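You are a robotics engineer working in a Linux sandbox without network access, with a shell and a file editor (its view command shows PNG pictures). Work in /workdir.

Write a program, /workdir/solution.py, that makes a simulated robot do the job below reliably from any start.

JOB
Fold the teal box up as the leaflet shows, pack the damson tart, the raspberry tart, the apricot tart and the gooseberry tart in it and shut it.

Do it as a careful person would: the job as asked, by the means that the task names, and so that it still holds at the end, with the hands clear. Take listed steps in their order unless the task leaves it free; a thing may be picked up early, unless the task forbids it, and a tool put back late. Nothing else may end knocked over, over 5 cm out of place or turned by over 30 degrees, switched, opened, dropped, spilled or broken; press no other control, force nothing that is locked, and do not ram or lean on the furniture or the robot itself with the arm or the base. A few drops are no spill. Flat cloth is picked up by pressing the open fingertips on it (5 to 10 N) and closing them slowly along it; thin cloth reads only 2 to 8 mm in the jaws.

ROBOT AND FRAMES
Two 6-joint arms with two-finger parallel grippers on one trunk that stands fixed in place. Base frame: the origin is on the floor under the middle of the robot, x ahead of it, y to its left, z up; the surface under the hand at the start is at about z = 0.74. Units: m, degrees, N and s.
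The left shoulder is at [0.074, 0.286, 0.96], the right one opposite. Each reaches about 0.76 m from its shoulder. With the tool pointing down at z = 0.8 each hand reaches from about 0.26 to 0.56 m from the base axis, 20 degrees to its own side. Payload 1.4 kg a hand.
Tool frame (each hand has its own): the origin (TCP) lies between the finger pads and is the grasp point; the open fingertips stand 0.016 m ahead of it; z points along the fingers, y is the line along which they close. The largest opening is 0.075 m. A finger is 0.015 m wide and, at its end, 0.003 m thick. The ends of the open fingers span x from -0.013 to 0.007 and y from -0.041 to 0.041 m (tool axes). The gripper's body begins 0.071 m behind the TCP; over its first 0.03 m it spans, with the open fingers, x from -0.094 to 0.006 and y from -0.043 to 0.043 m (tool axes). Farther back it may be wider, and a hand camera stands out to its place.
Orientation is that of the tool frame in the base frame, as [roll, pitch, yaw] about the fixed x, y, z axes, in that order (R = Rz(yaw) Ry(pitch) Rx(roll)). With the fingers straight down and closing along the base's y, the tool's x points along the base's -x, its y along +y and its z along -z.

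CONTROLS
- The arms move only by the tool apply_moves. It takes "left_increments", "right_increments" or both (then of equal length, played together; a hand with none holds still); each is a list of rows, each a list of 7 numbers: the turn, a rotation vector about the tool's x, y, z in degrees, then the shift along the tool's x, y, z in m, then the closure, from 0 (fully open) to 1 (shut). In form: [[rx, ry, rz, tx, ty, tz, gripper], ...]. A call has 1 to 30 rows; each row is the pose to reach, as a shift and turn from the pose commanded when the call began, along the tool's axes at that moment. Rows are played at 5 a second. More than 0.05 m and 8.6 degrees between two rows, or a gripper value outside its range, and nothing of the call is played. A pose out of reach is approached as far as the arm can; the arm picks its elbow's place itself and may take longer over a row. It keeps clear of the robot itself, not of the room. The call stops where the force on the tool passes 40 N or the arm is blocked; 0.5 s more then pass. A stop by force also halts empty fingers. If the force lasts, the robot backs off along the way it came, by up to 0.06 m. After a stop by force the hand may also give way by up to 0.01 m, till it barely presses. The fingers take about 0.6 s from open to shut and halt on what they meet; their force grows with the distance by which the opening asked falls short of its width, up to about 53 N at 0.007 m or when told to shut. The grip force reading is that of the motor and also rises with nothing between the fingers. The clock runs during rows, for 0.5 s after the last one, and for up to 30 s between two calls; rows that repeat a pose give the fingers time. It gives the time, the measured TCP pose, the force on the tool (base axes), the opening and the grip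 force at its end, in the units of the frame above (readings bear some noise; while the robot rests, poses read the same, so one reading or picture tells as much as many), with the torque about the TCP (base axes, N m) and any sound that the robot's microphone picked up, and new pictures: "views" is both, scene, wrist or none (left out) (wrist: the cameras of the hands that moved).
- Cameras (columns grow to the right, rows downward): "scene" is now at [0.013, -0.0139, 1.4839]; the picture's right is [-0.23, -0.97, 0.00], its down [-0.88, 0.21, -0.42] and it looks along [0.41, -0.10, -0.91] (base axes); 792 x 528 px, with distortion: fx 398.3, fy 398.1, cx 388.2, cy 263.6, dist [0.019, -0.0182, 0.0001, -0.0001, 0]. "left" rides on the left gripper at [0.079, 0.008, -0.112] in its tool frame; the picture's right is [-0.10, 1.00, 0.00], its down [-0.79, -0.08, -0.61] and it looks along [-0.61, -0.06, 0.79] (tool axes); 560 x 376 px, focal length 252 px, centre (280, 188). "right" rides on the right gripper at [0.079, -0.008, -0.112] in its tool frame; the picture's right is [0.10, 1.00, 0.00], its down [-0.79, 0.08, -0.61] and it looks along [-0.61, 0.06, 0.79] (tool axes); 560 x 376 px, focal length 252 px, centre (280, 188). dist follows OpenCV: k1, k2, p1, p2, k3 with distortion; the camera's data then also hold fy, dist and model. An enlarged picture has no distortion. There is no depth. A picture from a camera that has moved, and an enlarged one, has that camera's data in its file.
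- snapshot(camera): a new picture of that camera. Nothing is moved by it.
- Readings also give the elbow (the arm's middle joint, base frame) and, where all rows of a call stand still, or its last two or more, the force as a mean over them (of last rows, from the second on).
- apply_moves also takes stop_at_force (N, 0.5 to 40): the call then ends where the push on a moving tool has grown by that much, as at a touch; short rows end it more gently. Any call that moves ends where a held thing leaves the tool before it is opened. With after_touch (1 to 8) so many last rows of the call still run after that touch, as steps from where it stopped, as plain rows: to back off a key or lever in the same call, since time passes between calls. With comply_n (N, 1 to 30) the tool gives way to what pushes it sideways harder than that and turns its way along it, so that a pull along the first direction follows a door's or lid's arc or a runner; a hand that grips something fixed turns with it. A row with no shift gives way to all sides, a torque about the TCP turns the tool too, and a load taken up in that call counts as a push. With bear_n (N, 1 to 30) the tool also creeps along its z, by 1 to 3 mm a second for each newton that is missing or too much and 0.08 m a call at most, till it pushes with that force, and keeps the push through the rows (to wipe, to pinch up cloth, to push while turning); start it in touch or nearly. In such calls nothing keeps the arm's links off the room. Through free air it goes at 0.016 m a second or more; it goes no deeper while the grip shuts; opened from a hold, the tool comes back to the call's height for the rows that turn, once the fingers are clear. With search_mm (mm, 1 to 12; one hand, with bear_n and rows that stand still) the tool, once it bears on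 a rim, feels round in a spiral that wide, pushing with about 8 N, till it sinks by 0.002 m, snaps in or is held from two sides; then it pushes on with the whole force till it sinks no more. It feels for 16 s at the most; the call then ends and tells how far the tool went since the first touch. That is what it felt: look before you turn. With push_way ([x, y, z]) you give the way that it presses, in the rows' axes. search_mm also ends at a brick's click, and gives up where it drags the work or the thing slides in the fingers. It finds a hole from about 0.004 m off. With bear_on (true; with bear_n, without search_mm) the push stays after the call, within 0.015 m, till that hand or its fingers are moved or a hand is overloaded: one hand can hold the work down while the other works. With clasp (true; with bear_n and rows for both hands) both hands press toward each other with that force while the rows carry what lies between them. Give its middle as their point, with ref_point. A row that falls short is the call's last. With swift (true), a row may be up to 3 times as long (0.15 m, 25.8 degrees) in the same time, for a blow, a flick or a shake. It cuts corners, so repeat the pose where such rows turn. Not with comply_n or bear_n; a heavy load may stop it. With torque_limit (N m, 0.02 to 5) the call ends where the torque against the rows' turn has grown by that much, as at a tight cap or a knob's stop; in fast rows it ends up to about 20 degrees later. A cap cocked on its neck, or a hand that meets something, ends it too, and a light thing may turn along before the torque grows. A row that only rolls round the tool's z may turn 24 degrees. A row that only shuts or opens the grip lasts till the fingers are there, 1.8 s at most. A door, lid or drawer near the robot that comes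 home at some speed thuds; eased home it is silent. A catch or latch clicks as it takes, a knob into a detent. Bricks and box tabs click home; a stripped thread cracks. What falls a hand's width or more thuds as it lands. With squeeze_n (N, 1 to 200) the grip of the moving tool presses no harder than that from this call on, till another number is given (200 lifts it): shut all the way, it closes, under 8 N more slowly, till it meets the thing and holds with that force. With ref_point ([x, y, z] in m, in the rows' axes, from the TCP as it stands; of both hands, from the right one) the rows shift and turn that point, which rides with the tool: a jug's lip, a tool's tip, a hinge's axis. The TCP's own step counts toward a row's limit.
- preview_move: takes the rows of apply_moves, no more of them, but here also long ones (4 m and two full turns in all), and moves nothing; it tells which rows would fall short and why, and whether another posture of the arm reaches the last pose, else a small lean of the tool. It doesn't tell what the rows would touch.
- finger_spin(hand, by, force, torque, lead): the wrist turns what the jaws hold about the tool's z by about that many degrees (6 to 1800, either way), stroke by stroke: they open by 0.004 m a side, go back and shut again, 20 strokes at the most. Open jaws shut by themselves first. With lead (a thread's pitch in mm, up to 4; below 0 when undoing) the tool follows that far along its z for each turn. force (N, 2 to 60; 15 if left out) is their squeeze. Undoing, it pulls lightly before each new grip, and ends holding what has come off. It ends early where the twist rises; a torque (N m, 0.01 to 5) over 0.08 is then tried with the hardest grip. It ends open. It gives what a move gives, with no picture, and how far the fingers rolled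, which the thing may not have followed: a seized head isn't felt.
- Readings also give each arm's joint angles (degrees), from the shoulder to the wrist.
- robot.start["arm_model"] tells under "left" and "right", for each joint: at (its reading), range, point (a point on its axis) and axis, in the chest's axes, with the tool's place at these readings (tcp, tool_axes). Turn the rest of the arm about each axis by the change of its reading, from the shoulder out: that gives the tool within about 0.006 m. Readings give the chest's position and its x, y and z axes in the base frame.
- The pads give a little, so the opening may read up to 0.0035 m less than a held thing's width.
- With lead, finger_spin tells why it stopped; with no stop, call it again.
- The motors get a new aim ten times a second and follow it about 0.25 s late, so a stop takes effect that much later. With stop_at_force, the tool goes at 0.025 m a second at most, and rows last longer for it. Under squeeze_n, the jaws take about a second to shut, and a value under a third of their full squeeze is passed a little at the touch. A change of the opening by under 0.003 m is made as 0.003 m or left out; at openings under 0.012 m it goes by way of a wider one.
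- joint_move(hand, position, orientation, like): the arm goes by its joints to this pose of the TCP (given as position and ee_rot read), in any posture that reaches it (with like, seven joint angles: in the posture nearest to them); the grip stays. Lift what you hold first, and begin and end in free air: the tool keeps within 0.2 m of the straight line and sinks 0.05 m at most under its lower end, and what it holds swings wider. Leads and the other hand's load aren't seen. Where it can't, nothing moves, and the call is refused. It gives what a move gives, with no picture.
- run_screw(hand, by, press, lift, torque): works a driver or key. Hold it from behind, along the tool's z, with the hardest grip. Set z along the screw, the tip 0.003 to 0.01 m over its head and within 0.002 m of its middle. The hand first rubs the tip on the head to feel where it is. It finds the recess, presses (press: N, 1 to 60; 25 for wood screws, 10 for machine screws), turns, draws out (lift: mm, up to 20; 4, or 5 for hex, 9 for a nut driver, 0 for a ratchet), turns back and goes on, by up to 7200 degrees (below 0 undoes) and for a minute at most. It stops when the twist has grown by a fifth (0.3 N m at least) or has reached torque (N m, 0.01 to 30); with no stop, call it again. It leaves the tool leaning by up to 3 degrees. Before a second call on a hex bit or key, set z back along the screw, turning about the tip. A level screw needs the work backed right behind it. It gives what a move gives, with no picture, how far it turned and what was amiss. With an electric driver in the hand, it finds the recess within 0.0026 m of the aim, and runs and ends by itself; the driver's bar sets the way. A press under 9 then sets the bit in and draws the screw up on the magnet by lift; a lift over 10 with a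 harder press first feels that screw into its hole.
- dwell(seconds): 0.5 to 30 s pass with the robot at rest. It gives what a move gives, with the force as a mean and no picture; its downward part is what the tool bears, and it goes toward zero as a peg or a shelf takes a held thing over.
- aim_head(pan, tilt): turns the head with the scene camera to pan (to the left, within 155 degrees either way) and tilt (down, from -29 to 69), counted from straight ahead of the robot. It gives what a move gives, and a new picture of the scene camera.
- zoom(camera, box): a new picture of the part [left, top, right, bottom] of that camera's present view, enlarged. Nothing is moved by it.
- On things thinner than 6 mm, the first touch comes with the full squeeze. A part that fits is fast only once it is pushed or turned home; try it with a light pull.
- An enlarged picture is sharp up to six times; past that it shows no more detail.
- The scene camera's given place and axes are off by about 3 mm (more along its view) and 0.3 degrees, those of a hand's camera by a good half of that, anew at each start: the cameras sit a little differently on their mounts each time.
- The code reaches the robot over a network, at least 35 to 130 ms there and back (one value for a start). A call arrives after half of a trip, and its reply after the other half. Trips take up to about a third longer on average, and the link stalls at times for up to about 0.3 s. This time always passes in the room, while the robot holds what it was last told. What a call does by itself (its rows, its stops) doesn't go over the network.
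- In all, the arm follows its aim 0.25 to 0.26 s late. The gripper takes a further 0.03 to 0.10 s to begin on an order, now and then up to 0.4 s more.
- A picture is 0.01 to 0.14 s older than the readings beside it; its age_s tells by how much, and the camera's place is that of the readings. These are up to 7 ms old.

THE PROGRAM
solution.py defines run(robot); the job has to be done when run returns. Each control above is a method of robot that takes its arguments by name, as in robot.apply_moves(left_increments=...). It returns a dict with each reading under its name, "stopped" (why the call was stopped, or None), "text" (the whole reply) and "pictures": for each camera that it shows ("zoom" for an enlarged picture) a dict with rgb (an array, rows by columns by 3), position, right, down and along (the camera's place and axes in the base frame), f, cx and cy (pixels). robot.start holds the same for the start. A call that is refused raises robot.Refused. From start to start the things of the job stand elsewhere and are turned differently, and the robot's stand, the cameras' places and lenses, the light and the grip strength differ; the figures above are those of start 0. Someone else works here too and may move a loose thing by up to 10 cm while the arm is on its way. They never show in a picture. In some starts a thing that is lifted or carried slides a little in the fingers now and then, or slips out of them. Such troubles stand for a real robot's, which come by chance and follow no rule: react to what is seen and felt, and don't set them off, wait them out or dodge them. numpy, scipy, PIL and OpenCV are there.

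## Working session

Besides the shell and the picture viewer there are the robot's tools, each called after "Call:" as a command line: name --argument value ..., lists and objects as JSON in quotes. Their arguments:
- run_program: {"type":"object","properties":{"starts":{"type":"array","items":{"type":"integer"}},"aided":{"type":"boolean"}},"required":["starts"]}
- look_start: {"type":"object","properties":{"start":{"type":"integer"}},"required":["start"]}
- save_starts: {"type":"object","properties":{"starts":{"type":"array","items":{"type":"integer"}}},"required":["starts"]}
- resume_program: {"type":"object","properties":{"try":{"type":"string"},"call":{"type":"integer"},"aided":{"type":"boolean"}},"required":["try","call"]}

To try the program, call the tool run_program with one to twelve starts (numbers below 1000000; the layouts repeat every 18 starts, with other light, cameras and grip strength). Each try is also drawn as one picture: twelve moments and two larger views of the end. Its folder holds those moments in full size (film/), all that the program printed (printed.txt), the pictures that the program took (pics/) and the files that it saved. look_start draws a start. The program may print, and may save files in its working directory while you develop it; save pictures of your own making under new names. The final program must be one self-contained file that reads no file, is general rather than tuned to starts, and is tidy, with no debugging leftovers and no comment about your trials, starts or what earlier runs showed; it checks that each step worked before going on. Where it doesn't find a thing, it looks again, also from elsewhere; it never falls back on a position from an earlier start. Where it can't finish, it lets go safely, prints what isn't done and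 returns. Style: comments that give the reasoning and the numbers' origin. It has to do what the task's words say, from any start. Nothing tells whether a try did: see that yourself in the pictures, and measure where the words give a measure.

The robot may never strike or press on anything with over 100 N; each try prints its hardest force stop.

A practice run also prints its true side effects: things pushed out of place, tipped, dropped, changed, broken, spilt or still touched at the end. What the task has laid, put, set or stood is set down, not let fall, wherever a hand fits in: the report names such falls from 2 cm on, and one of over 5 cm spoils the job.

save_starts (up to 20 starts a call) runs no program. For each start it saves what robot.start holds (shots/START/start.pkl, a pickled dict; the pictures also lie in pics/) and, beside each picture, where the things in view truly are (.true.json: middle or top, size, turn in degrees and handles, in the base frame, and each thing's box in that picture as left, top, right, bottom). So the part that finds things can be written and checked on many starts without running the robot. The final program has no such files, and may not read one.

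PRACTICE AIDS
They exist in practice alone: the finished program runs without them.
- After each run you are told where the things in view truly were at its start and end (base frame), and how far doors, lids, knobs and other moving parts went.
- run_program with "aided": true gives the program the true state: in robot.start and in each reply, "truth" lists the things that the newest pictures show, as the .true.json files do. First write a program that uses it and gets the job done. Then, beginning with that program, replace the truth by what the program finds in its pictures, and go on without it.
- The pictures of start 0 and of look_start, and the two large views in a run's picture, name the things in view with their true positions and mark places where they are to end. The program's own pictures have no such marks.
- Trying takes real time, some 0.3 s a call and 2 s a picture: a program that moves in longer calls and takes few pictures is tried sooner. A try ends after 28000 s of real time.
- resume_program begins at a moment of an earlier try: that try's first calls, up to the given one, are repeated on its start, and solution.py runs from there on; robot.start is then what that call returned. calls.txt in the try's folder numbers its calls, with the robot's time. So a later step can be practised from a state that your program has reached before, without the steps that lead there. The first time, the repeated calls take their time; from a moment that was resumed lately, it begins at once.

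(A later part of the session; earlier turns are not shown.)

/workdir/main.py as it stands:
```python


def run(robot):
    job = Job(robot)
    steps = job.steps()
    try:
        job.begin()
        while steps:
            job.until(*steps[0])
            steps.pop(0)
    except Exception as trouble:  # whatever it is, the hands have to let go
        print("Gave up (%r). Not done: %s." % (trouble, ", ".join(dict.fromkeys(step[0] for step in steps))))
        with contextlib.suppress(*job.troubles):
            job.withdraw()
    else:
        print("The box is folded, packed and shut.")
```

View /tmp/a.png

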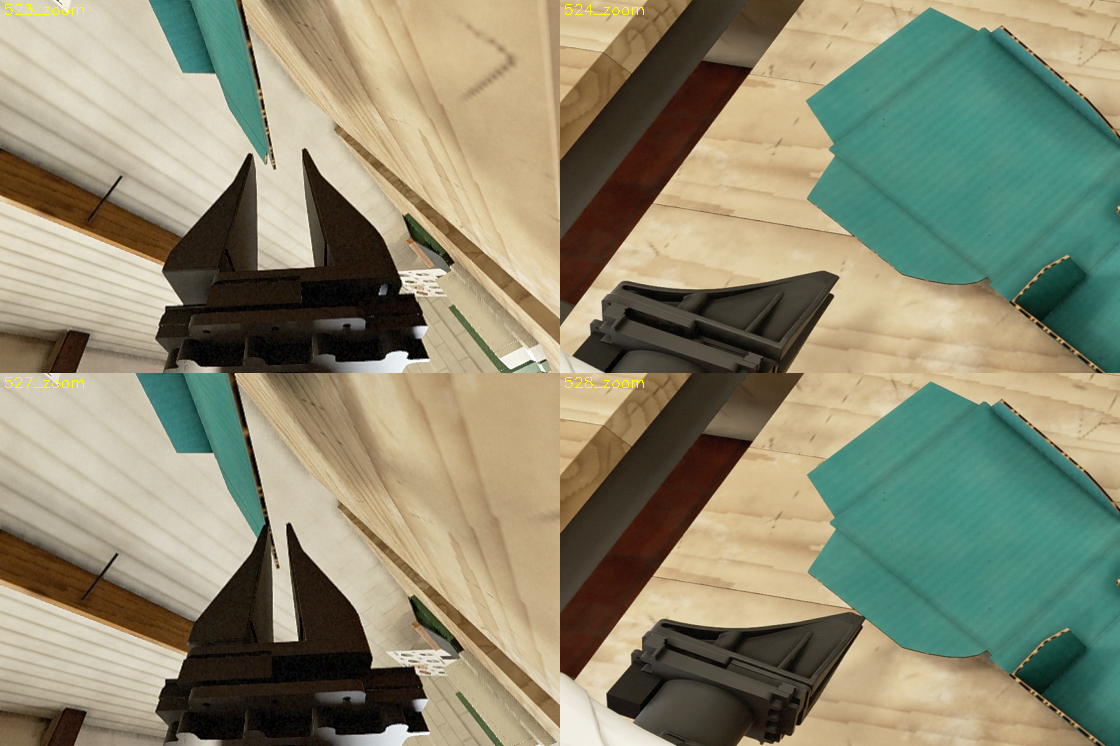

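```bash
cd /workdir && wc -l core.py model.py sight.py paths.py steps.py main.py && cat core.py
```

```text
   464 core.py
   113 model.py
   447 sight.py
   460 paths.py
   580 steps.py
    16 main.py
  2080 total
"""Fold the teal box as its leaflet shows, pack the four tarts in it and shut it.

The box is modelled as panels on creases, and that model is fitted to the head's pictures after every
act: it tells where the box lies and whether the act worked. Each arm first learns its own errors from
its camera's views of the flat blank. The hands' paths are laid out in the box's frame, several for each
act; the one with the most room is taken, and the box is slid to a better place where none has enough.
"""

import contextlib
import functools
import itertools
import re

import cv2
import numpy as np
from scipy.optimize import least_squares
from scipy.spatial import cKDTree
from scipy.spatial.distance import cdist
from scipy.spatial.transform import Rotation

# Lengths are in mm, angles in degrees and forces in N, except at the robot's interface.
EX, EY, EZ = np.eye(3)
TABLE = 740.0


class Failed(Exception):
    """A step that could not be brought off."""


def vec(*v):
    return np.array(v, float)


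def unit(v):
    return np.asarray(v, float) / np.linalg.norm(v)


def cross(a, b):
    return vec(a[1] * b[2] - a[2] * b[1], a[2] * b[0] - a[0] * b[2], a[0] * b[1] - a[1] * b[0])


def sin(a):
    return np.sin(a * (np.pi / 180))


def cos(a):
    return np.cos(a * (np.pi / 180))


def atan2(y, x):
    return np.degrees(np.arctan2(y, x))


def turn(rotvec):
    return cv2.Rodrigues(np.radians(np.asarray(rotvec, float)))[0]


def rotvec(R):
    return np.degrees(Rotation.from_matrix(R).as_rotvec())


def axes(z, x):
    """The orientation whose z is as given and whose x is as near to the given one as can be."""
    z = unit(z)
    x = unit(np.asarray(x, float) - z * np.dot(x, z))
    return np.stack([x, cross(z, x), z], 1)


class Frame:
    """A place and an orientation."""

    def __init__(self, p=(0, 0, 0), R=np.eye(3)):
        self.p, self.R = np.array(p, float), R

    def __call__(self, points):
        return np.asarray(points, float) @ self.R.T + self.p

    def __mul__(self, other):
        return Frame(self(other.p), self.R @ other.R)

    def __add__(self, shift):
        return Frame(self.p + shift, self.R)

    def local(self, points):
        return (np.asarray(points, float) - self.p) @ self.R

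    def inverse(self):
        return Frame(-self.p @ self.R, self.R.T)

    def toward(self, other, t):
        return Frame(self.p + t * (other.p - self.p), self.R @ turn(t * rotvec(self.R.T @ other.R)))

    @property
    def yaw(self):
        return atan2(self.R[1, 0], self.R[0, 0])


def level(x, y, z, yaw):
    return Frame((x, y, z), turn(yaw * EZ))


def placed(point, R, tool_point):
    """The tool's pose that has orientation R and one of its points at a given place."""
    return Frame(np.asarray(point, float) - R @ np.asarray(tool_point, float), R)


# ---------------------------------------------------------------- arms

# Link lengths and joint ranges follow from robot.start["arm_model"]. The joints are base yaw,
# shoulder, elbow, wrist pitch, wrist yaw and roll.
UPPER_ARM, FOREARM, ELBOW_BEND, WRIST_LINK = 264.0, 252.3, 13.76, 74.0
WRIST_TO_TCP = vec(44.0, 0, 166.3)
JOINT_LOW, JOINT_HIGH = vec(-148, -88, 2, -88, 2, -118), vec(173, 118, 175, 88, 178, 118)
# N mm a radian, from how far each joint gives under a known push, the links' own flex included.
JOINT_STIFFNESS = vec(160, 250, 250, 21.5, 11.7, 10.8) * 1000
FULL_OPENING = 75.0
TIP = vec(0, 0, 17.5)  # the fingers touch 1.5 mm ahead of where they are seen to end


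def fingertip(side, opening):
    """The middle of one finger's end, on the pad's side, in tool axes."""
    return TIP + EY * side * opening / 2


def lowest_corner(pitch):
    """Where the shut fingers touch a level face, with the hand leaning to its camera's side by pitch."""
    return TIP + 5 * np.sign(pitch) * EX


def forward(side, q):
    """The tool's pose at joint angles q, with a point on each joint's axis and that axis."""
    out = vec(cos(-side * q[0]), sin(-side * q[0]), 0)
    across = cross(EZ, out)

    def rising(angle):
        return cos(angle) * out + sin(angle) * EZ

    foot = vec(60, 300 * side, 960)
    shoulder = foot + 20 * out
    elbow = shoulder + UPPER_ARM * rising(90 - q[1])
    pitch = elbow + FOREARM * rising(90 - q[1] - q[2] + ELBOW_BEND)
    link = rising(90 - q[1] - q[2] - q[3])
    wrist = pitch + WRIST_LINK * link
    z = link * cos(q[4] - 90) + across * side * sin(q[4] - 90)
    x = rising(-q[1] - q[2] - q[3])
    x = x * cos(q[5]) - side * cross(z, x) * sin(q[5])
    R = np.stack([x, cross(z, x), z], 1)
    return (Frame(wrist + R @ WRIST_TO_TCP, R), np.array([foot, shoulder, elbow, pitch, wrist, wrist]),
            np.array([-side * EZ, across, across, across, side * cross(link, across), -side * z]))


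def inverse(side, tool):
    """The joint angles (elbow up) for a pose or a stack of poses; nan where the arm is too short or too long."""
    wrist = tool.p - tool.R @ WRIST_TO_TCP - vec(60, 300 * side, 960)
    yaw = atan2(wrist[..., 1], wrist[..., 0])

    def out(v):
        return cos(yaw) * v[..., 0] + sin(yaw) * v[..., 1]

    x, y, z = (tool.R[..., i] for i in range(3))
    dip = atan2(-z[..., 2], out(z))
    r, h = out(wrist) - WRIST_LINK * cos(dip) - 20, wrist[..., 2] + WRIST_LINK * sin(dip)
    span = np.hypot(r, h)
    span = np.where((span > 50) & (span < UPPER_ARM + FOREARM - 2), span, np.nan)
    upper = atan2(h, r) + np.degrees(np.arccos((UPPER_ARM ** 2 + span ** 2 - FOREARM ** 2) / (2 * UPPER_ARM * span)))
    fore = atan2(h - UPPER_ARM * sin(upper), r - UPPER_ARM * cos(upper))
    aside = np.degrees(np.arcsin(np.clip(cos(yaw) * z[..., 1] - sin(yaw) * z[..., 0], -1, 1)))
    roll = atan2(sin(dip) * out(y) + cos(dip) * y[..., 2], -sin(dip) * out(x) - cos(dip) * x[..., 2])
    return np.stack([-side * yaw, 90 - upper, upper - fore + ELBOW_BEND, dip + fore - ELBOW_BEND,
                     90 + side * aside, -side * roll], -1)


def hand_gap(points, opening):
    """How far points, in tool axes, are from the hand; below zero within it."""
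    x, y, z = points[:, 0], np.abs(points[:, 1]), points[:, 2]
    thick = np.interp(z, (-50, -12, 16), (23, 6.8, 2.2))
    flare = np.interp(z, (-54, -42, -26, 16), (-97, -60, -42, -5.5))
    finger = np.max([z - 16, -58 - z, x - 6, 0.73 * (flare - x), opening / 2 - y, y - opening / 2 - thick], 0)
    body = np.max([z + 56, -210 - z, x - 8, -97 - x, y - 45], 0)
    camera = np.max([z + 103, -140 - z, x - 104, -x, y - 22], 0)
    return np.minimum(np.minimum(finger, body), camera)


def hand_outline(opening):
    """The hand's corners in tool axes, apart from the fingers' ends."""
    fingers = [(x, s * (opening / 2 + thick), z) for s in (1, -1)
               for x, z, thick in ((6, -12, 7), (-30, -12, 7), (6, -50, 23), (-60, -42, 20))]
    body = [(x, s * 45, z) for s in (1, -1) for x, z in ((8, -58), (-97, -54), (8, -200), (-97, -200))]
    camera = [(104, s * 22, z) for s in (1, -1) for z in (-103, -137)]
    return np.array(fingers + body + camera, float)


def hand_skin():
    grid = np.mgrid[-95:104:16.5, -42:43:14, -205:17:17].reshape(3, -1).T
    gap = hand_gap(grid, 0)
    return grid[(gap < 2) & (gap > -14)]


HAND_SKIN, FOREARM_RADIUS = hand_skin(), 40.0


def forearm(side, q):
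    """Points along the middle of the forearm and the wrist."""
    joints = forward(side, q)[1]
    return np.vstack([np.linspace(joints[2], joints[3], 7), joints[4]])


def body_gap(points):
    """How far points are from the room that the robot keeps free round its stand and its shoulders."""
    x, y, z = points[:, 0], np.abs(points[:, 1]), points[:, 2]
    return min(np.max([x - 172, y - 440, z - 878], 0).min(), np.max([x - 128, y - 345, z - 985], 0).min())


class Way:
    """A point of a path: the tool's true pose, the opening, the force that a point of the tool exerts, and
    where the box has been taken by then."""

    def __init__(self, tool, opening=None, force=(0, 0, 0), at=TIP, box=Frame()):
        self.tool, self.opening, self.box = tool, opening, box
        self.force, self.at = np.array(force, float), np.array(at, float)

    def on(self, box):
        """From the box's frame to the robot's."""
        return Way(box * self.tool, self.opening, box.R @ self.force, self.at, box * self.box)

    def toward(self, other, t):
        return Way(self.tool.toward(other.tool, t), self.opening + t * (other.opening - self.opening),
                   self.force + t * (other.force - self.force), self.at + t * (other.at - self.at))


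def thinned(ways):
    """A path without the points that all but repeat the one before."""
    kept = ways[-1:]
    for way in ways[-2::-1]:
        change = way.tool.inverse() * kept[0].tool
        if np.linalg.norm(change.p) > 8 or np.linalg.norm(rotvec(change.R)) > 2:
            kept.insert(0, way)
    return kept


# What the readings don't show. The links bend by so many degrees for each metre of the hand's lever about
# a joint, and the tool sits a little off. The rest has to be learnt each time: the offsets of the six joints,
# and the shift and the lean of the arm's foot. All are from the hands' cameras' places over the blank.
SAG, TOOL_SHIFT = vec(0, 1.5, 0, 7.3, 8.2, 4), vec(1.3, 0, 0.5)
USUAL_ERROR = vec(0, 0, 0, 0, 0, 0, 0, 0, 0, 0, -0.9)
ERROR_SPREAD = vec(1, 1, 1, 4, 3, 3, 15, 5, 4, 0.3, 0.3)


def torques(side, q, point, force):
    """What a force at a point of the tool takes from each joint."""
    tool, points, directions = forward(side, q)
    return (directions * np.cross(tool(point) - points, force)).sum(1)


def sag(side, q):
    return SAG * torques(side, q, (-30, 0, -110), -EZ) / 1000


class Arm:
    """One arm: what its readings truly mean, and what it has been told last."""

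    def __init__(self, name, reply):
        self.name, self.side = name, 1 if name == "left" else -1
        self.mount, self.calibrated, self.parked = None, False, False
        self.correct(USUAL_ERROR)
        self.take(reply)
        self.way = Way(self.tool, self.opening)
        self.settle()

    def correct(self, error):
        foot, lean = vec(60, 300 * self.side, 960), turn((*error[9:11], 0))
        self.error, self.foot = error, Frame(foot + error[6:9] - lean @ foot, lean)

    def take(self, reply):
        turned = Rotation.from_euler("xyz", reply[self.name + "_ee_rot"], degrees=True).as_matrix()
        self.read = Frame(vec(*reply[self.name + "_position"]) * 1000, turned)
        self.q = np.delete(vec(*reply[self.name + "_joint angles"]), 2)
        fine = inverse(self.side, self.read)  # the pose is given more finely than the angles
        if np.abs(fine - self.q).max() < 3:
            self.q = fine
        self.tool = self.true(self.q)
        self.bulk = self.tool(HAND_SKIN), forearm(self.side, self.q + self.error[:6])
        self.opening = reply[self.name + "_opening"] * 1000
        self.grip = reply[self.name + "_gripper_force"]
        self.force = vec(*reply[self.name + "_force"])

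    def settle(self):
        """Go on from where the arm stands, as the robot does after a stop."""
        self.told, self.way = self.read, Way(self.tool, self.way.opening)

    def pose(self, angles):
        """The tool's pose at the true angles of the joints."""
        return self.foot * forward(self.side, angles)[0] * Frame(TOOL_SHIFT)

    def shortfall(self, angles):
        """The part of the foot's shift that a stretched arm doesn't show: all that takes over 10 degrees of the elbow."""
        shift, (_, shoulder, _, wrist, *_) = self.error[6:9], forward(self.side, angles)[1]
        bends = np.maximum(angles[2] - ELBOW_BEND - vec(0, 10.3), 0)
        span, farthest = np.sqrt(UPPER_ARM ** 2 + FOREARM ** 2 + 2 * UPPER_ARM * FOREARM * cos(bends))
        outward = shift @ unit(wrist - shoulder)
        return shift * (1 - (farthest - span) / outward if span + outward > farthest else 0)

    def true(self, q):
        """The tool's pose at the angles that are read."""
        angles = q + self.error[:6] + sag(self.side, q + self.error[:6])
        return self.pose(angles) + -self.shortfall(angles)

    def joints(self, way):
        """The true angles to aim at. The joints are springs, so a force is got by aiming beyond the pose."""
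        angles = inverse(self.side, self.foot.inverse() * (way.tool + way.tool.R @ -TOOL_SHIFT))
        if way.force.any():
            angles = angles + np.degrees(torques(self.side, angles, way.at, way.force) / JOINT_STIFFNESS)
        return angles

    def bulk_at(self, tool):
        """Points on the hand, and along the middle of the forearm."""
        return tool(HAND_SKIN), forearm(self.side, self.joints(Way(tool)))

    def order(self, way):
        """The pose to tell the robot."""
        angles = self.joints(way)
        for _ in range(3 if self.shortfall(angles).any() else 0):
            angles = self.joints(Way(way.tool + self.shortfall(angles), None, way.force, way.at))
        if np.isnan(angles).any():
            raise Failed("a pose is out of the %s arm's reach" % self.name)
        return forward(self.side, angles - sag(self.side, angles) - self.error[:6])[0]

    def margin(self, way):
        """The room, in degrees, to a joint's stop or to the straight elbow."""
        q = self.joints(way) - self.error[:6]
        elbow = np.minimum(q[..., 2], inverse(self.side, way.tool)[..., 2] + 10.3)  # see shortfall
        room = np.minimum(np.minimum(q - JOINT_LOW, JOINT_HIGH - q).min(-1), (elbow - ELBOW_BEND - 12) / 2)
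        return np.where(np.isnan(room), -90.0, room)

    def rows(self, ways, step):
        """The path cut into rows of at most step mm; a repeated way is a row that stands still."""
        rows, last = [], self.way
        for way in ways:
            way = Way(way.tool, last.opening if way.opening is None else way.opening, way.force, way.at)
            a, b = self.order(last), self.order(way)
            # Three mm count as a degree; the robot takes 8.6 degrees a row at the most.
            count = max(np.linalg.norm(b.p - a.p) / step, np.linalg.norm(rotvec(a.R.T @ b.R)) / min(7, step / 3), 1)
            count = int(np.ceil(count - 1e-6))
            rows += [last.toward(way, (i + 1) / count) for i in range(count)]
            last = way
        return rows

    def tell(self, ways):
        """One row for each way, as the robot takes them."""
        start, rows = self.told.inverse(), []
        for self.way, self.told in [(way, self.order(way)) for way in ways]:
            change, closure = start * self.told, np.clip(1 - self.way.opening / FULL_OPENING, 0, 1)
            rows.append([float(v) for v in (*rotvec(change.R), *change.p / 1000, closure)])
        return {self.name + "_increments": rows}


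class Rig:
    """The robot, moved along paths of true poses."""

    def __init__(self, robot):
        self.robot, self.reply = robot, robot.start
        self.left, self.right = Arm("left", robot.start), Arm("right", robot.start)
        self.clicks = 0

    def take(self, reply):
        self.reply = reply
        self.left.take(reply)
        self.right.take(reply)
        self.clicks += reply["text"].lower().count("click")

    def move(self, arm, ways, step=25, holding=False, **options):
        """Play a path at step mm a row (a fifth of a second). Tells why it stopped, if it met something."""
        rows = arm.rows(ways, step)
        while rows:
            self.take(self.robot.apply_moves(**arm.tell(rows[:30]), views="none", **options))
            stop, played = self.reply["stopped"], 30
            if stop:
                played = int(row[1]) if (row := re.search(r"row (\d+)", stop)) else 1
                arm.way = rows[:played][-1]
                arm.settle()
                if "left the tool" not in stop:
                    return stop
                if holding:  # else it was only card that sprang off the fingers, and the path goes on
                    raise Failed("the %s hand lost its hold" % arm.name)
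            rows = rows[played:]
        return None

    def together(self, left, right):
        """Play two paths at once, a way of each to a row."""
        self.take(self.robot.apply_moves(**self.left.tell(left), **self.right.tell(right), views="none"))
        if self.reply["stopped"]:
            self.left.settle()
            self.right.settle()
            raise Failed("the hands met something")

    def sync(self, arm):
        """Rows count from the pose that the robot was told last; only a move by the joints names it outright."""
        told = arm.order(arm.way)
        angles = Rotation.from_matrix(told.R).as_euler("xyz", degrees=True)
        self.take(self.robot.joint_move(hand=arm.name, position=(told.p / 1000).tolist(), orientation=angles.tolist(),
                                        like=np.insert(arm.q, 2, 0).tolist()))
        arm.told = told

    def zoom(self, camera, low, high):
        return self.robot.zoom(camera=camera, box=[int(round(v)) for v in (*low, *high)])["pictures"]["zoom"]

    def wait(self, seconds):
        self.take(self.robot.dwell(seconds=seconds))

    def jaws(self, arm, opening, rows=3, **options):
        way = Way(arm.way.tool, opening, arm.way.force, arm.way.at)
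        return self.move(arm, [way] * rows, **options)

    def clearance(self, arm, tool, opening, points, other=None):
        """The room between an arm at a pose and the table, the robot itself, some points and the other arm's bulk."""
        skin, limb = other or (self.right if arm is self.left else self.left).bulk
        mine = forearm(arm.side, arm.joints(Way(tool)))
        corners = tool(hand_outline(opening))
        room = min(corners[:, 2].min() - TABLE, body_gap(corners), body_gap(mine) - FOREARM_RADIUS + 10)
        for things, radius in ((points, 0), (skin, 12), (limb, FOREARM_RADIUS)):
            if len(things):
                room = min(room, hand_gap(tool.local(things), opening).min() - radius,
                           cdist(mine, things).min() - radius - FOREARM_RADIUS)
        return room

    def travel(self, arm, tool, opening, points):
        """Up, across by the joints and down to a pose, just so high that the table and the points are missed."""
        def raised(pose, height):
            """Straight up as far as the wrist allows, and the rest with the shoulder."""
            for rise in np.arange(height, -1, -10):
                if rise < 10 or arm.margin(Way(pose + rise * EZ)) > 2:
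                    q = arm.joints(Way(pose + rise * EZ))
                    return [arm.joints(Way(pose)), q, q - vec(0, (height - rise) / 5, 0, 0, 0, 0)]

        def line(a, b):
            count = int(np.abs((b - a) * vec(1.5, 1.5, 1.5, 1, 1, 1)).max() / 4) + 1
            return [arm.pose(a + t * (b - a)) for t in np.arange(1, count + 1) / count]

        def room(poses, openings):
            return min(self.clearance(arm, pose, wide, points) for pose in poses for wide in openings)

        start, before = arm.way.tool, arm.way.opening
        if np.isnan(arm.joints(Way(start)) + arm.joints(Way(tool))).any():
            raise Failed("a pose is out of the %s arm's reach" % arm.name)
        paths = []
        for height in (40, 70, 100, 140, 180, 230, 280, 340):
            up, down = (raised(pose, max(TABLE + height - pose(TIP)[2], 0)) for pose in (start, tool))
            rising, across = line(*up[:2]) + line(*up[1:]), line(up[2], down[2])
            sinking = line(down[2], down[1]) + line(down[1], down[0])
            # The ends may be as close to things as they have to be; between them the hand keeps 20 mm off.
            spare = min(room(rising, [before]) - min(room([start], [before]) - 2, 8),
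                        room(sinking, [opening]) - min(room([tool], [opening]) - 2, 8),
                        room(across, [FULL_OPENING]) - 20, min(pose(TIP)[2] for pose in across) - TABLE - 35)
            paths.append((spare, [Way(pose, before) for pose in rising] + [Way(pose, opening) for pose in across + sinking]))
            if spare >= 0:
                break
        spare, ways = max(paths, key=lambda path: path[0])
        if spare < -12:
            raise Failed("the %s arm finds no free way" % arm.name)
        if self.move(arm, thinned(ways), step=40):
            raise Failed("the %s arm met something on its way" % arm.name)
        astray = arm.told.inverse() * arm.read
        if np.linalg.norm(astray.p) > 8 or np.linalg.norm(rotvec(astray.R)) > 3:
            self.sync(arm)
```

```bash
cd /workdir && sed -n 1,420p steps.py
```

```text
# ---------------------------------------------------------------- the job

# Where the box best lies for each part of the job, as (x, y, yaw): from charts of the arms' reach.
WALLS, WINGS, PACKING = [(360, 240, 10)], [(310, 400, -25), (500, 150, 40)], [(420, 140, 15)]
DETOURS = sorted(itertools.product(range(-90, 91, 10), range(-120, 201, 20), range(-40, 41, 5)),
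                 key=lambda detour: np.linalg.norm(vec(*detour) / (15, 30, 8)))
PARKED = vec(-72, 10, 80, 75, 90, 0)  # out to the side, where the head sees past the arm
GAZES = ((10, 60), (30, 56), (-15, 56))
SIGN_HEIGHT = 290.0
LOCKED = {"sideL": 89.0, "sideR": 89.0, "fearL": 90.0, "fearR": 90.0, "front": 90.0, "top": 86.0, "inner": 93.0}
LID_GUESSES = [{"back": back, "lid": lid, "flap": 70 if back + lid < 168 else 90}
               for back in (50, *range(26, 91, 8)) for lid in (50, *range(-2, 95, 3))]


def along(outline, spacing):
    return np.vstack([np.linspace(a, b, int(np.linalg.norm(b - a) / spacing) + 2) for a, b in zip(outline, np.roll(outline, -1, 0))])


def depth_in(outline, place):
    return cv2.pointPolygonTest(np.float32(outline[:, :2]), tuple(map(float, place[:2])), True)


def onward(arm, ways):
    """A path from that point on at which the hand is."""
    return ways[np.argmin([np.linalg.norm(difference(way.tool, arm.tool)) for way in ways]):]


def merit(plans):
    return min(plan.merit for plan in plans) if plans else -np.inf


class Job:
    def __init__(self, robot):
        self.rig, self.troubles = Rig(robot), (Failed, robot.Refused)
        self.left, self.right, self.head = self.rig.left, self.rig.right, Head(self.rig)
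        self.box, self.angles, self.guesses = None, dict.fromkeys(PANELS, 0.0), []
        self.table, self.boards, self.signs, self.tarts = None, [], [], {}
        self.map, self.things, self.pressed = None, np.zeros((0, 3)), False
        self.rolls = {name: itertools.cycle((0, 0.9, -0.7, 1.7)) for name in PANELS}

    # ------------------------------------------------------------ looking

    def look(self):
        """Find the box, its panels' angles and what stands round it anew, with the arms out of the way."""
        self.park(self.left)
        self.park(self.right)
        for attempt, gaze in enumerate(GAZES[:1] + GAZES):
            self.head.aim(gaze)
            wide = self.head.view()
            self.map = TableMap(wide)
            # The box is sought in the shape that it should have, and in that of the first guess at another.
            shapes = [{**self.angles, **guess} for guess in [{}] + self.guesses[:1]]
            if all(found := [self.map.find_box(shape, None if attempt else self.box) for shape in shapes]):
                view = self.head.view(np.vstack([self.map.teal_patch(), found[0](card_points(self.angles))]))
                view.whole = wide
                score, box, angles = max((sight_box(view, box, self.angles, self.guesses) for box in (self.box, *found) if box),
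                                         key=lambda seen: seen[0])
                if score > (0.55 if attempt else 0.75):  # a right fit finds nine tenths of the borders, a wrong one a third
                    self.box, self.angles, self.guesses = box, {**angles, **(LOCKED if angles["front"] > 80 else {})}, []
                    self.table, boards, self.signs = self.map.survey(box, angles, self.table)
                    # A shadow beside the board would add to it, so its outline is kept while all of that is still dark.
                    self.boards = [next((old for old in self.boards if min(depth_in(new, point) for point in old) > -9), new)
                                   for new in boards]
                    self.tarts = {name: place for name in FILLINGS if (place := self.find_tart(wide, name)) is not None}
                    return self.take_stock()
            self.guesses = self.guesses or [{name: a} for name in PANELS if self.angles[name] > 5 for a in range(0, 121, 4)]
        raise Failed("the box is not to be seen")

    def find_tart(self, view, name, near=None):
        """A tart's place, in the box, on the board or on the table; None if the picture doesn't show it."""
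        place = vec(430, 0, TABLE + BOARD) if near is None else near
        for reach, cell in ((480, 2.0) if near is None else (30, 1.0), (12, 0.7)):
            place, score = find_tart(view, name, place, reach, cell, self.table)
            inside = np.abs(self.box.local(place)[:2]).max() < SIDE_CREASE
            # One whose middle is off the board by less than its radius leans on the board's edge.
            over = max((depth_in(board, place) for board in self.boards), default=-np.inf)
            place[2] = TABLE + (CARD if inside else np.interp(over, (-26, -16, 4), (0, BOARD / 2, BOARD)))
        return place if score > 0.35 else None  # a tart scores 0.55 or more, anything else about 0.2

    def hand_picture(self, arm):
        self.rig.wait(0.5)  # the picture is older than the readings
        return self.rig.zoom(arm.name, (0, 0), self.rig.robot.start["pictures"][arm.name]["rgb"].shape[1::-1])

    def hand_view(self, arm):
        picture = self.hand_picture(arm)
        return View(picture, arm.tool * arm.mount)

    def seek(self, name):
        """Look from several sides, with the hands' cameras, for a tart that the head doesn't see."""
        for arm in (self.right, self.left):
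            for tool in self.viewpoints(arm, 5):
                if name not in self.tarts:
                    self.go(arm, Way(tool, FULL_OPENING))
                    if (place := self.find_tart(self.hand_view(arm), name)) is not None:
                        self.tarts[name] = place
            self.park(arm)
        if name not in self.tarts:
            raise Failed("the %s tart is not to be seen" % name)

    def box_moved(self):
        return TableMap(self.head.view(self.box(card_points(self.angles)), 60)).astray(self.box, self.angles, self.map) > 500

    def take_stock(self):
        """Points on all that stands round the box. A sign is taken for a wall on its foot, though it leans back."""
        things = [TART_SKIN + place for name, place in self.tarts.items() if not self.is_packed(name)]
        things += [along(board, 8) + BOARD * EZ for board in self.boards]
        things += [along(sign, 20) + height * EZ for sign in self.signs for height in np.arange(0, SIGN_HEIGHT, 20)]
        things = np.vstack(things + [np.zeros((0, 3))])
        self.things = things[things[:, 0] < 760]

    def is_packed(self, name):
        """Whether a tart stands in one quarter of the box, clear of where the wings and the flap will come down."""
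        return name in self.tarts and np.abs(self.box.local(self.tarts[name]) - SPOTS).max(1).min() < 12

    def expect(self, **angles):
        """Note the angle at which a panel should come to rest. The next look searches all others as well."""
        self.angles.update(angles)
        self.guesses = [{name: a} for name in angles for a in range(0, 125, 2)]

    def viewpoints(self, arm, count):
        """Poses from which a hand sees the blank, chosen to tell the most about the arm's errors."""
        random, points, found = np.random.default_rng(0), self.obstacles(), []
        for _ in range(4000):
            # The camera sees best 22 degrees off the tool's axis, just past the fingertips.
            target, distance = self.box((0, random.uniform(-90, 150), 0)), random.uniform(230, 400)
            R = turn((*random.normal(0, 28, 2), 0)) @ turn(random.uniform(-120, 120) * EZ) @ axes(-EZ, -EX)
            tool = placed(target, R, vec(79, 0, -112) + distance * vec(-0.37, 0, 0.93))
            if (len(found) < 250 and R[2, 0] * 0.37 - R[2, 2] * 0.93 > 0.6 and tool(TIP)[2] > TABLE + 70
                    and arm.margin(Way(tool)) > 6 and self.rig.clearance(arm, tool, FULL_OPENING, points) > 50):
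                q = arm.joints(Way(tool))
                # A turn of each joint, and a shift of the foot, move the tool so.
                slopes = np.c_[np.stack([difference(arm.pose(q + change), tool) for change in np.eye(6)], 1), np.eye(6, 3)]
                slopes /= VIEW_NOISE[:, None] * (distance / 250) ** 2
                found.append((q, slopes.T @ slopes))
        certainty, chosen = np.diag(ERROR_SPREAD[:9] ** -2.0), []
        while found and len(chosen) < count:
            q, gain = found.pop(int(np.argmax([np.linalg.slogdet(certainty + gain)[1] for _, gain in found])))
            certainty = certainty + gain
            chosen.append(q)
        tour = [arm.q]
        while chosen:
            tour.append(chosen.pop(int(np.argmin([np.abs(q - tour[-1]).max() for q in chosen]))))
        return [arm.pose(q) for q in tour[1:]]

    def calibrate(self, arm):
        """Learn where a hand truly is, from its own camera's views of the flat blank."""
        box, shots = self.box, []
        for tool in self.viewpoints(arm, 12):
            self.go(arm, Way(tool, FULL_OPENING))
            picture = self.hand_picture(arm)
            shots.append((arm.q, picture))
        self.look()
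        if len(shots) < 8 or np.abs(difference(self.box, box)).max() > 2:
            raise Failed("the blank was moved meanwhile")
        arm.calibrated = fit_arm(arm, shots, box) >= 0.7 * len(shots)
        if not arm.calibrated:
            arm.correct(USUAL_ERROR)
        arm.take(self.rig.reply)
        arm.settle()
        self.rig.sync(arm)

    # ------------------------------------------------------------ getting about

    def obstacles(self):
        return np.vstack([self.things, self.box(card_points(self.angles))]) if self.box else self.things

    def go(self, arm, way):
        arm.parked = False
        self.rig.travel(arm, way.tool, way.opening, self.obstacles())

    def park(self, arm):
        if not arm.parked:
            self.go(arm, Way(arm.pose(PARKED), arm.way.opening))
            self.rig.sync(arm)
            arm.parked = True

    def approach(self, plan):
        """Go to where a path begins, and see that nobody has moved the box meanwhile. Gives the arm and the other legs."""
        self.go(plan.arm, plan.legs[0][0])
        if self.box_moved():
            raise Failed("the box has been moved")
        return plan.arm, *plan.legs[1:]

    def reach(self, arm, ways, **options):
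        """A leg on which the hand should meet nothing hard."""
        if self.rig.move(arm, ways, **options):
            raise Failed("the %s hand met something" % arm.name)

    def withdraw(self):
        """Ease off, let go and draw each hand back along its fingers."""
        for arm in (self.right, self.left):
            if arm.tool(TIP)[2] < TABLE + 200 and not arm.parked:
                tool, opening = arm.tool, min(arm.opening + 16, FULL_OPENING)
                self.rig.move(arm, [Way(tool)])
                self.rig.jaws(arm, opening)
                self.rig.move(arm, [way for back in (20, 45) if arm.margin(way := backed_off(Way(tool, opening), back)) > -1], step=12)

    def attempt(self, what, act, *details):
        """Whether an act ran its course. If not, the hands are drawn back."""
        try:
            act(*details)
            return True
        except self.troubles as trouble:
            print("%s: %s" % (what, trouble))
            with contextlib.suppress(*self.troubles):
                self.withdraw()
            return False

    def until(self, what, done, act, *details, tries=12):
        """Act until a new look shows the thing done."""
        for _ in range(tries):
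            if done():
                return
            self.attempt(what, act, *details)
            if not any(self.attempt(what, self.look) for _ in range(3)):
                raise Failed(what)
        if not done():
            raise Failed(what)

    # ------------------------------------------------------------ placing the box

    def choose(self, box, lots, least):
        """The best plan from a lot of paths, for the box at a place, or from each of two lots for two hands at once."""
        def plans(lot, *other):
            return lot.plans(self.rig, box, self.things, least, *other)

        alone, best = list(itertools.islice(plans(lots[-1]), 1)), []
        if len(lots) == 1 or not alone:
            return alone
        for first in plans(lots[0]):
            if merit([first] + alone) <= merit(best):
                break
            if second := next(plans(lots[1], first.arm.bulk_at(first.legs[-1][-1].tool)), None):
                best = max(best, [first, second], key=merit)
        return best

    def footing(self, box):
        """How well the table bears the base, and the lid once its turn has come, where the head sees them."""
        near = -55 if self.angles["back"] > 20 and self.angles["wingR"] < 81 else -75  # the far wing is bent on the far side
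        borne = [(x, y, 0) for x in (near, 75) for y in (-75, FLAP_CREASE if self.angles["bearL"] > 60 else 75)]
        return box(borne)[:, 0].min() - max(self.table[0][0], STAND - 5)

    def free_room(self):
        """A function that tells how far the box at a place, with its lid laid down, is from all else."""
        card = card_points({**self.angles, "back": 0, "lid": 0})
        things = cKDTree(np.vstack([self.things[:, :2], (9000, 0)]))
        return lambda box: things.query(box(card)[:, :2], distance_upper_bound=50)[0].min()

    def grips(self):
        """The kinds of paths by which the box can be slid by a wall."""
        return [hauling, carrying] if self.angles["front"] > 80 else [carrying]

    def place_for(self, stations, lots):
        """The best of the free places near some stations from which the paths can be followed, and its merit.

        A hand has to reach a wall there, too. Without stations, it is a place at half the arms' reach where the box
        is turned as it is now.
        """
        room, best = self.free_room(), (-np.inf, None, -np.inf)
        holds = [paths(self.angles, [Frame()]) for paths in self.grips() if stations]
        for rank, station in enumerate(stations or [(410, max(self.box.p[1], 180), self.box.yaw)]):
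            count = 0
            for detour in (detour for detour in DETOURS if stations or not detour[2]):
                if count >= (5 if best[2] > 2.5 else 25) or best[0] > 4.5:
                    break
                x, y, yaw = vec(*station) + detour
                box = level(x, y, TABLE, yaw)
                if (self.footing(box) > 5 and room(box) > 15 and (plans := self.choose(box, lots, 3))
                        and (not holds or any(self.choose(box, [lot], 1.5) for lot in holds))):
                    found = merit(plans) - 2 * rank - np.linalg.norm(vec(*detour) / (40, 80, 20)), box, merit(plans)
                    best, count = max(best, found, key=lambda entry: entry[0]), count + 1
        return best[1:]

    def arrange(self, stations, *lots, content=5.0):
        """Plans for some lots of paths. The box stays where it is, unless it would lie much better near a station.

        It is slid by a wall. Until one stands up within reach, it is dragged under a fingertip, which can't turn it.
        """
        shape, flat = dict(self.angles), max(self.angles["sideL"], self.angles["sideR"]) < 12
        for shifts in range(4):
            here = self.footing(self.box) > -15 and self.choose(self.box, lots, 1)
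            if merit(here) >= content - 3 * (shifts + flat):
                return here
            goal, there = self.place_for(None if flat else stations, lots)
            if merit(here) >= there - 2 - 2 * shifts or here and np.abs(difference(goal, self.box) * (1, 1, 1, 3, 3, 3)).max() < 7:
                break
            if flat or not any(self.shift(goal, paths, self.handle) for paths in self.grips()):
                if not flat:
                    goal = self.angles["front"] < 80 and self.place_for(None, [carrying(self.angles, [Frame()])])[0]
                if not (goal and np.linalg.norm(goal.p - self.box.p) > 12 and self.shift(goal, dragging, self.drag)):
                    break
            self.look()
            if any(abs(self.angles[name] - shape[name]) > 7 for name in PANELS):
                raise Failed("the box has changed its shape on the way")
        if here := self.choose(self.box, lots, 0):
            return here
        raise Failed("there is no place where the hands can get at the box")

    def shift(self, goal, paths, slide):
        """Slide the box toward a place, round what is in the way, as far as one grip reaches. Tells whether it could."""
        room, middle = self.free_room(), self.box.toward(goal, 0.5)
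        routes = [[a.toward(b, t) for a, b in ((self.box, via), (via, goal)) for t in np.linspace(0.2, 1, 5)]
                  for via in (middle, Frame(self.box.p, goal.R), Frame(goal.p, self.box.R), middle + 50 * EY, middle + -40 * EX)]
        for count in (10, 7, 5, 3):
            for route in sorted(routes, key=lambda route: -min(*map(room, route), 12)):
                poses = [self.box.inverse() * pose for pose in [self.box] + route[:count]]
                if (np.abs(difference(poses[-1], Frame())).max() > 1 and min(map(room, route[:count])) > min(room(self.box), 6) - 2
                        and (plans := self.choose(self.box, [paths(self.angles, poses)], 1))):
                    if self.angles["front"] < 80:
                        self.guesses = [{name: a} for name in ("sideL", "sideR") for a in range(0, 125, 2)]
                    slide(*plans)
                    self.box = route[count - 1]
                    return True
        return False

    def drag(self, plan):
        arm, slide, away = self.approach(plan)
        self.reach(arm, slide[:1], step=8, squeeze_n=15)
        self.rig.move(arm, slide[1:], step=12)
        self.rig.move(arm, away)

    def handle(self, plan, seconds=0, squeeze=30):
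        """Grip the card, go out along a path, stay there while the crease takes a set, come back and let go."""
        arm, around, out, back, away = self.approach(plan)
        self.reach(arm, around, step=10, squeeze_n=squeeze)
        self.rig.jaws(arm, 0, rows=1)
        self.rig.move(arm, out[:1], step=4, holding=True)  # the jaws are slow to follow a panel that turns in them
        if self.rig.move(arm, out[1:], step=18, holding=True):
            back = onward(arm, back)
        elif seconds:
            self.rig.wait(seconds)
        self.rig.move(arm, back, holding=True)
        self.rig.jaws(arm, away[0].opening, rows=2)
        self.rig.move(arm, away)

    # ------------------------------------------------------------ folding

    def pinch(self, name):
        plan, = self.arrange(WALLS, pinching(name, self.angles))
        rig, (arm, press, touch, stroke, release, away) = self.rig, self.approach(plan)
        self.expect(**{name: 16.0})
        # Both fingers bear only within a degree of roll, so each new try has another. Far out, the arm's links bend.
        roll, deeper = next(self.rolls[name]) + 0.6 * name.endswith("R"), 0.0

        def amended(way, opening=None):
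            R = way.tool.R @ turn(-roll * np.sign(way.at[1]) * EX)
            return Way(placed(way.tool(way.at) - deeper * EZ, R, way.at), way.opening if opening is None else opening, way.force, way.at)

        # Close to the robot the arm is stiff, so that a small error in height takes much of the press.
        for tries in (3, 2, 1, 0):
            stop = rig.move(arm, map(amended, press), step=5, squeeze_n=17)
            if not tries or not stop and arm.force[2] > 24:
                break
            rig.move(arm, [amended(press[0]), plan.legs[0][0]], step=5)
            deeper += -0.7 if stop else 1.0
        rig.move(arm, [amended(touch[0])] * 2, step=8)
        rig.jaws(arm, 0, rows=1)
        rig.move(arm, [amended(way, 0) for way in stroke + stroke[-1:]])
        arm.way.opening = stroke[-1].opening
        rig.move(arm, release * 2, step=10)
        rig.move(arm, away, step=15)

    def bend(self, name, stations, steadied=False):
        """Bend a panel; the right hand may steady the box meanwhile, where the table alone would let it turn."""
        lots = [pressing(self.angles, 6, "right"), bending(name, self.angles, 0)] if steadied else [bending(name, self.angles)]
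        plans = self.arrange(stations, *lots, content=5 if self.angles["sideL"] > 35 else -3)
        if steadied:
            self.press(plans[0])
        try:
            self.handle(plans[-1], 7)
        finally:
            self.expect(**{name: 82.0})
        if steadied:
            self.ease_off(plans[0])

    def press(self, plan):
        arm, down = self.approach(plan)
        self.rig.move(arm, down + down[-1:], step=6, squeeze_n=15)
        if arm.tool(TIP)[2] < TABLE + WALL - 5:
            raise Failed("the fingers slid off the wall")

    def ease_off(self, plan):
        self.rig.move(plan.arm, plan.legs[1][1::-1] + plan.legs[0], step=8)

    def raise_side(self, name):
        if self.angles[name] < 13:
            self.pinch(name)
        else:
            self.bend(name, WALLS)

    def turn_front_ear(self, name):
        """A side that has been knocked back is raised anew first: with its ear turned in, it can't be."""
        side = PANELS[name][0]
        if self.angles[side] < 71 and self.angles[name] < 20:
            self.raise_side(side)
        else:
            self.bend(name, WALLS)

    def roll_front(self):
        holder, roller = self.arrange(WALLS, holding(self.angles), rolling(self.angles))
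        rig, (left, around, tipped, upright) = self.rig, self.approach(holder)
        self.reach(left, around, step=10, squeeze_n=30)
        rig.jaws(left, 0, rows=1)
        rig.move(left, upright + tipped, step=8)
        right, (hover, under, roll, close, rock, stroke, away) = roller.arm, roller.legs
        self.go(right, hover[0])
        self.reach(right, under, step=10, squeeze_n=30)
        before = {name: self.angles[name] for name in LOCKED}
        # Unless the tabs hold it, the wall springs back to 70 degrees or less.
        self.guesses = [{**before, "front": front, "top": curl / 2, "inner": curl / 2}
                        for front in (52, *range(0, 73, 4)) for curl in (110, *range(0, 131, 10))] + [LOCKED]
        self.angles.update(LOCKED)
        rig.move(left, upright, step=8)
        for way in roll:
            self.reach(right, [way], step=10)
        rig.wait(8)  # the set that the first crease takes here is what sinks the tabs
        for way in close:
            rig.move(right, [way], step=10)
```

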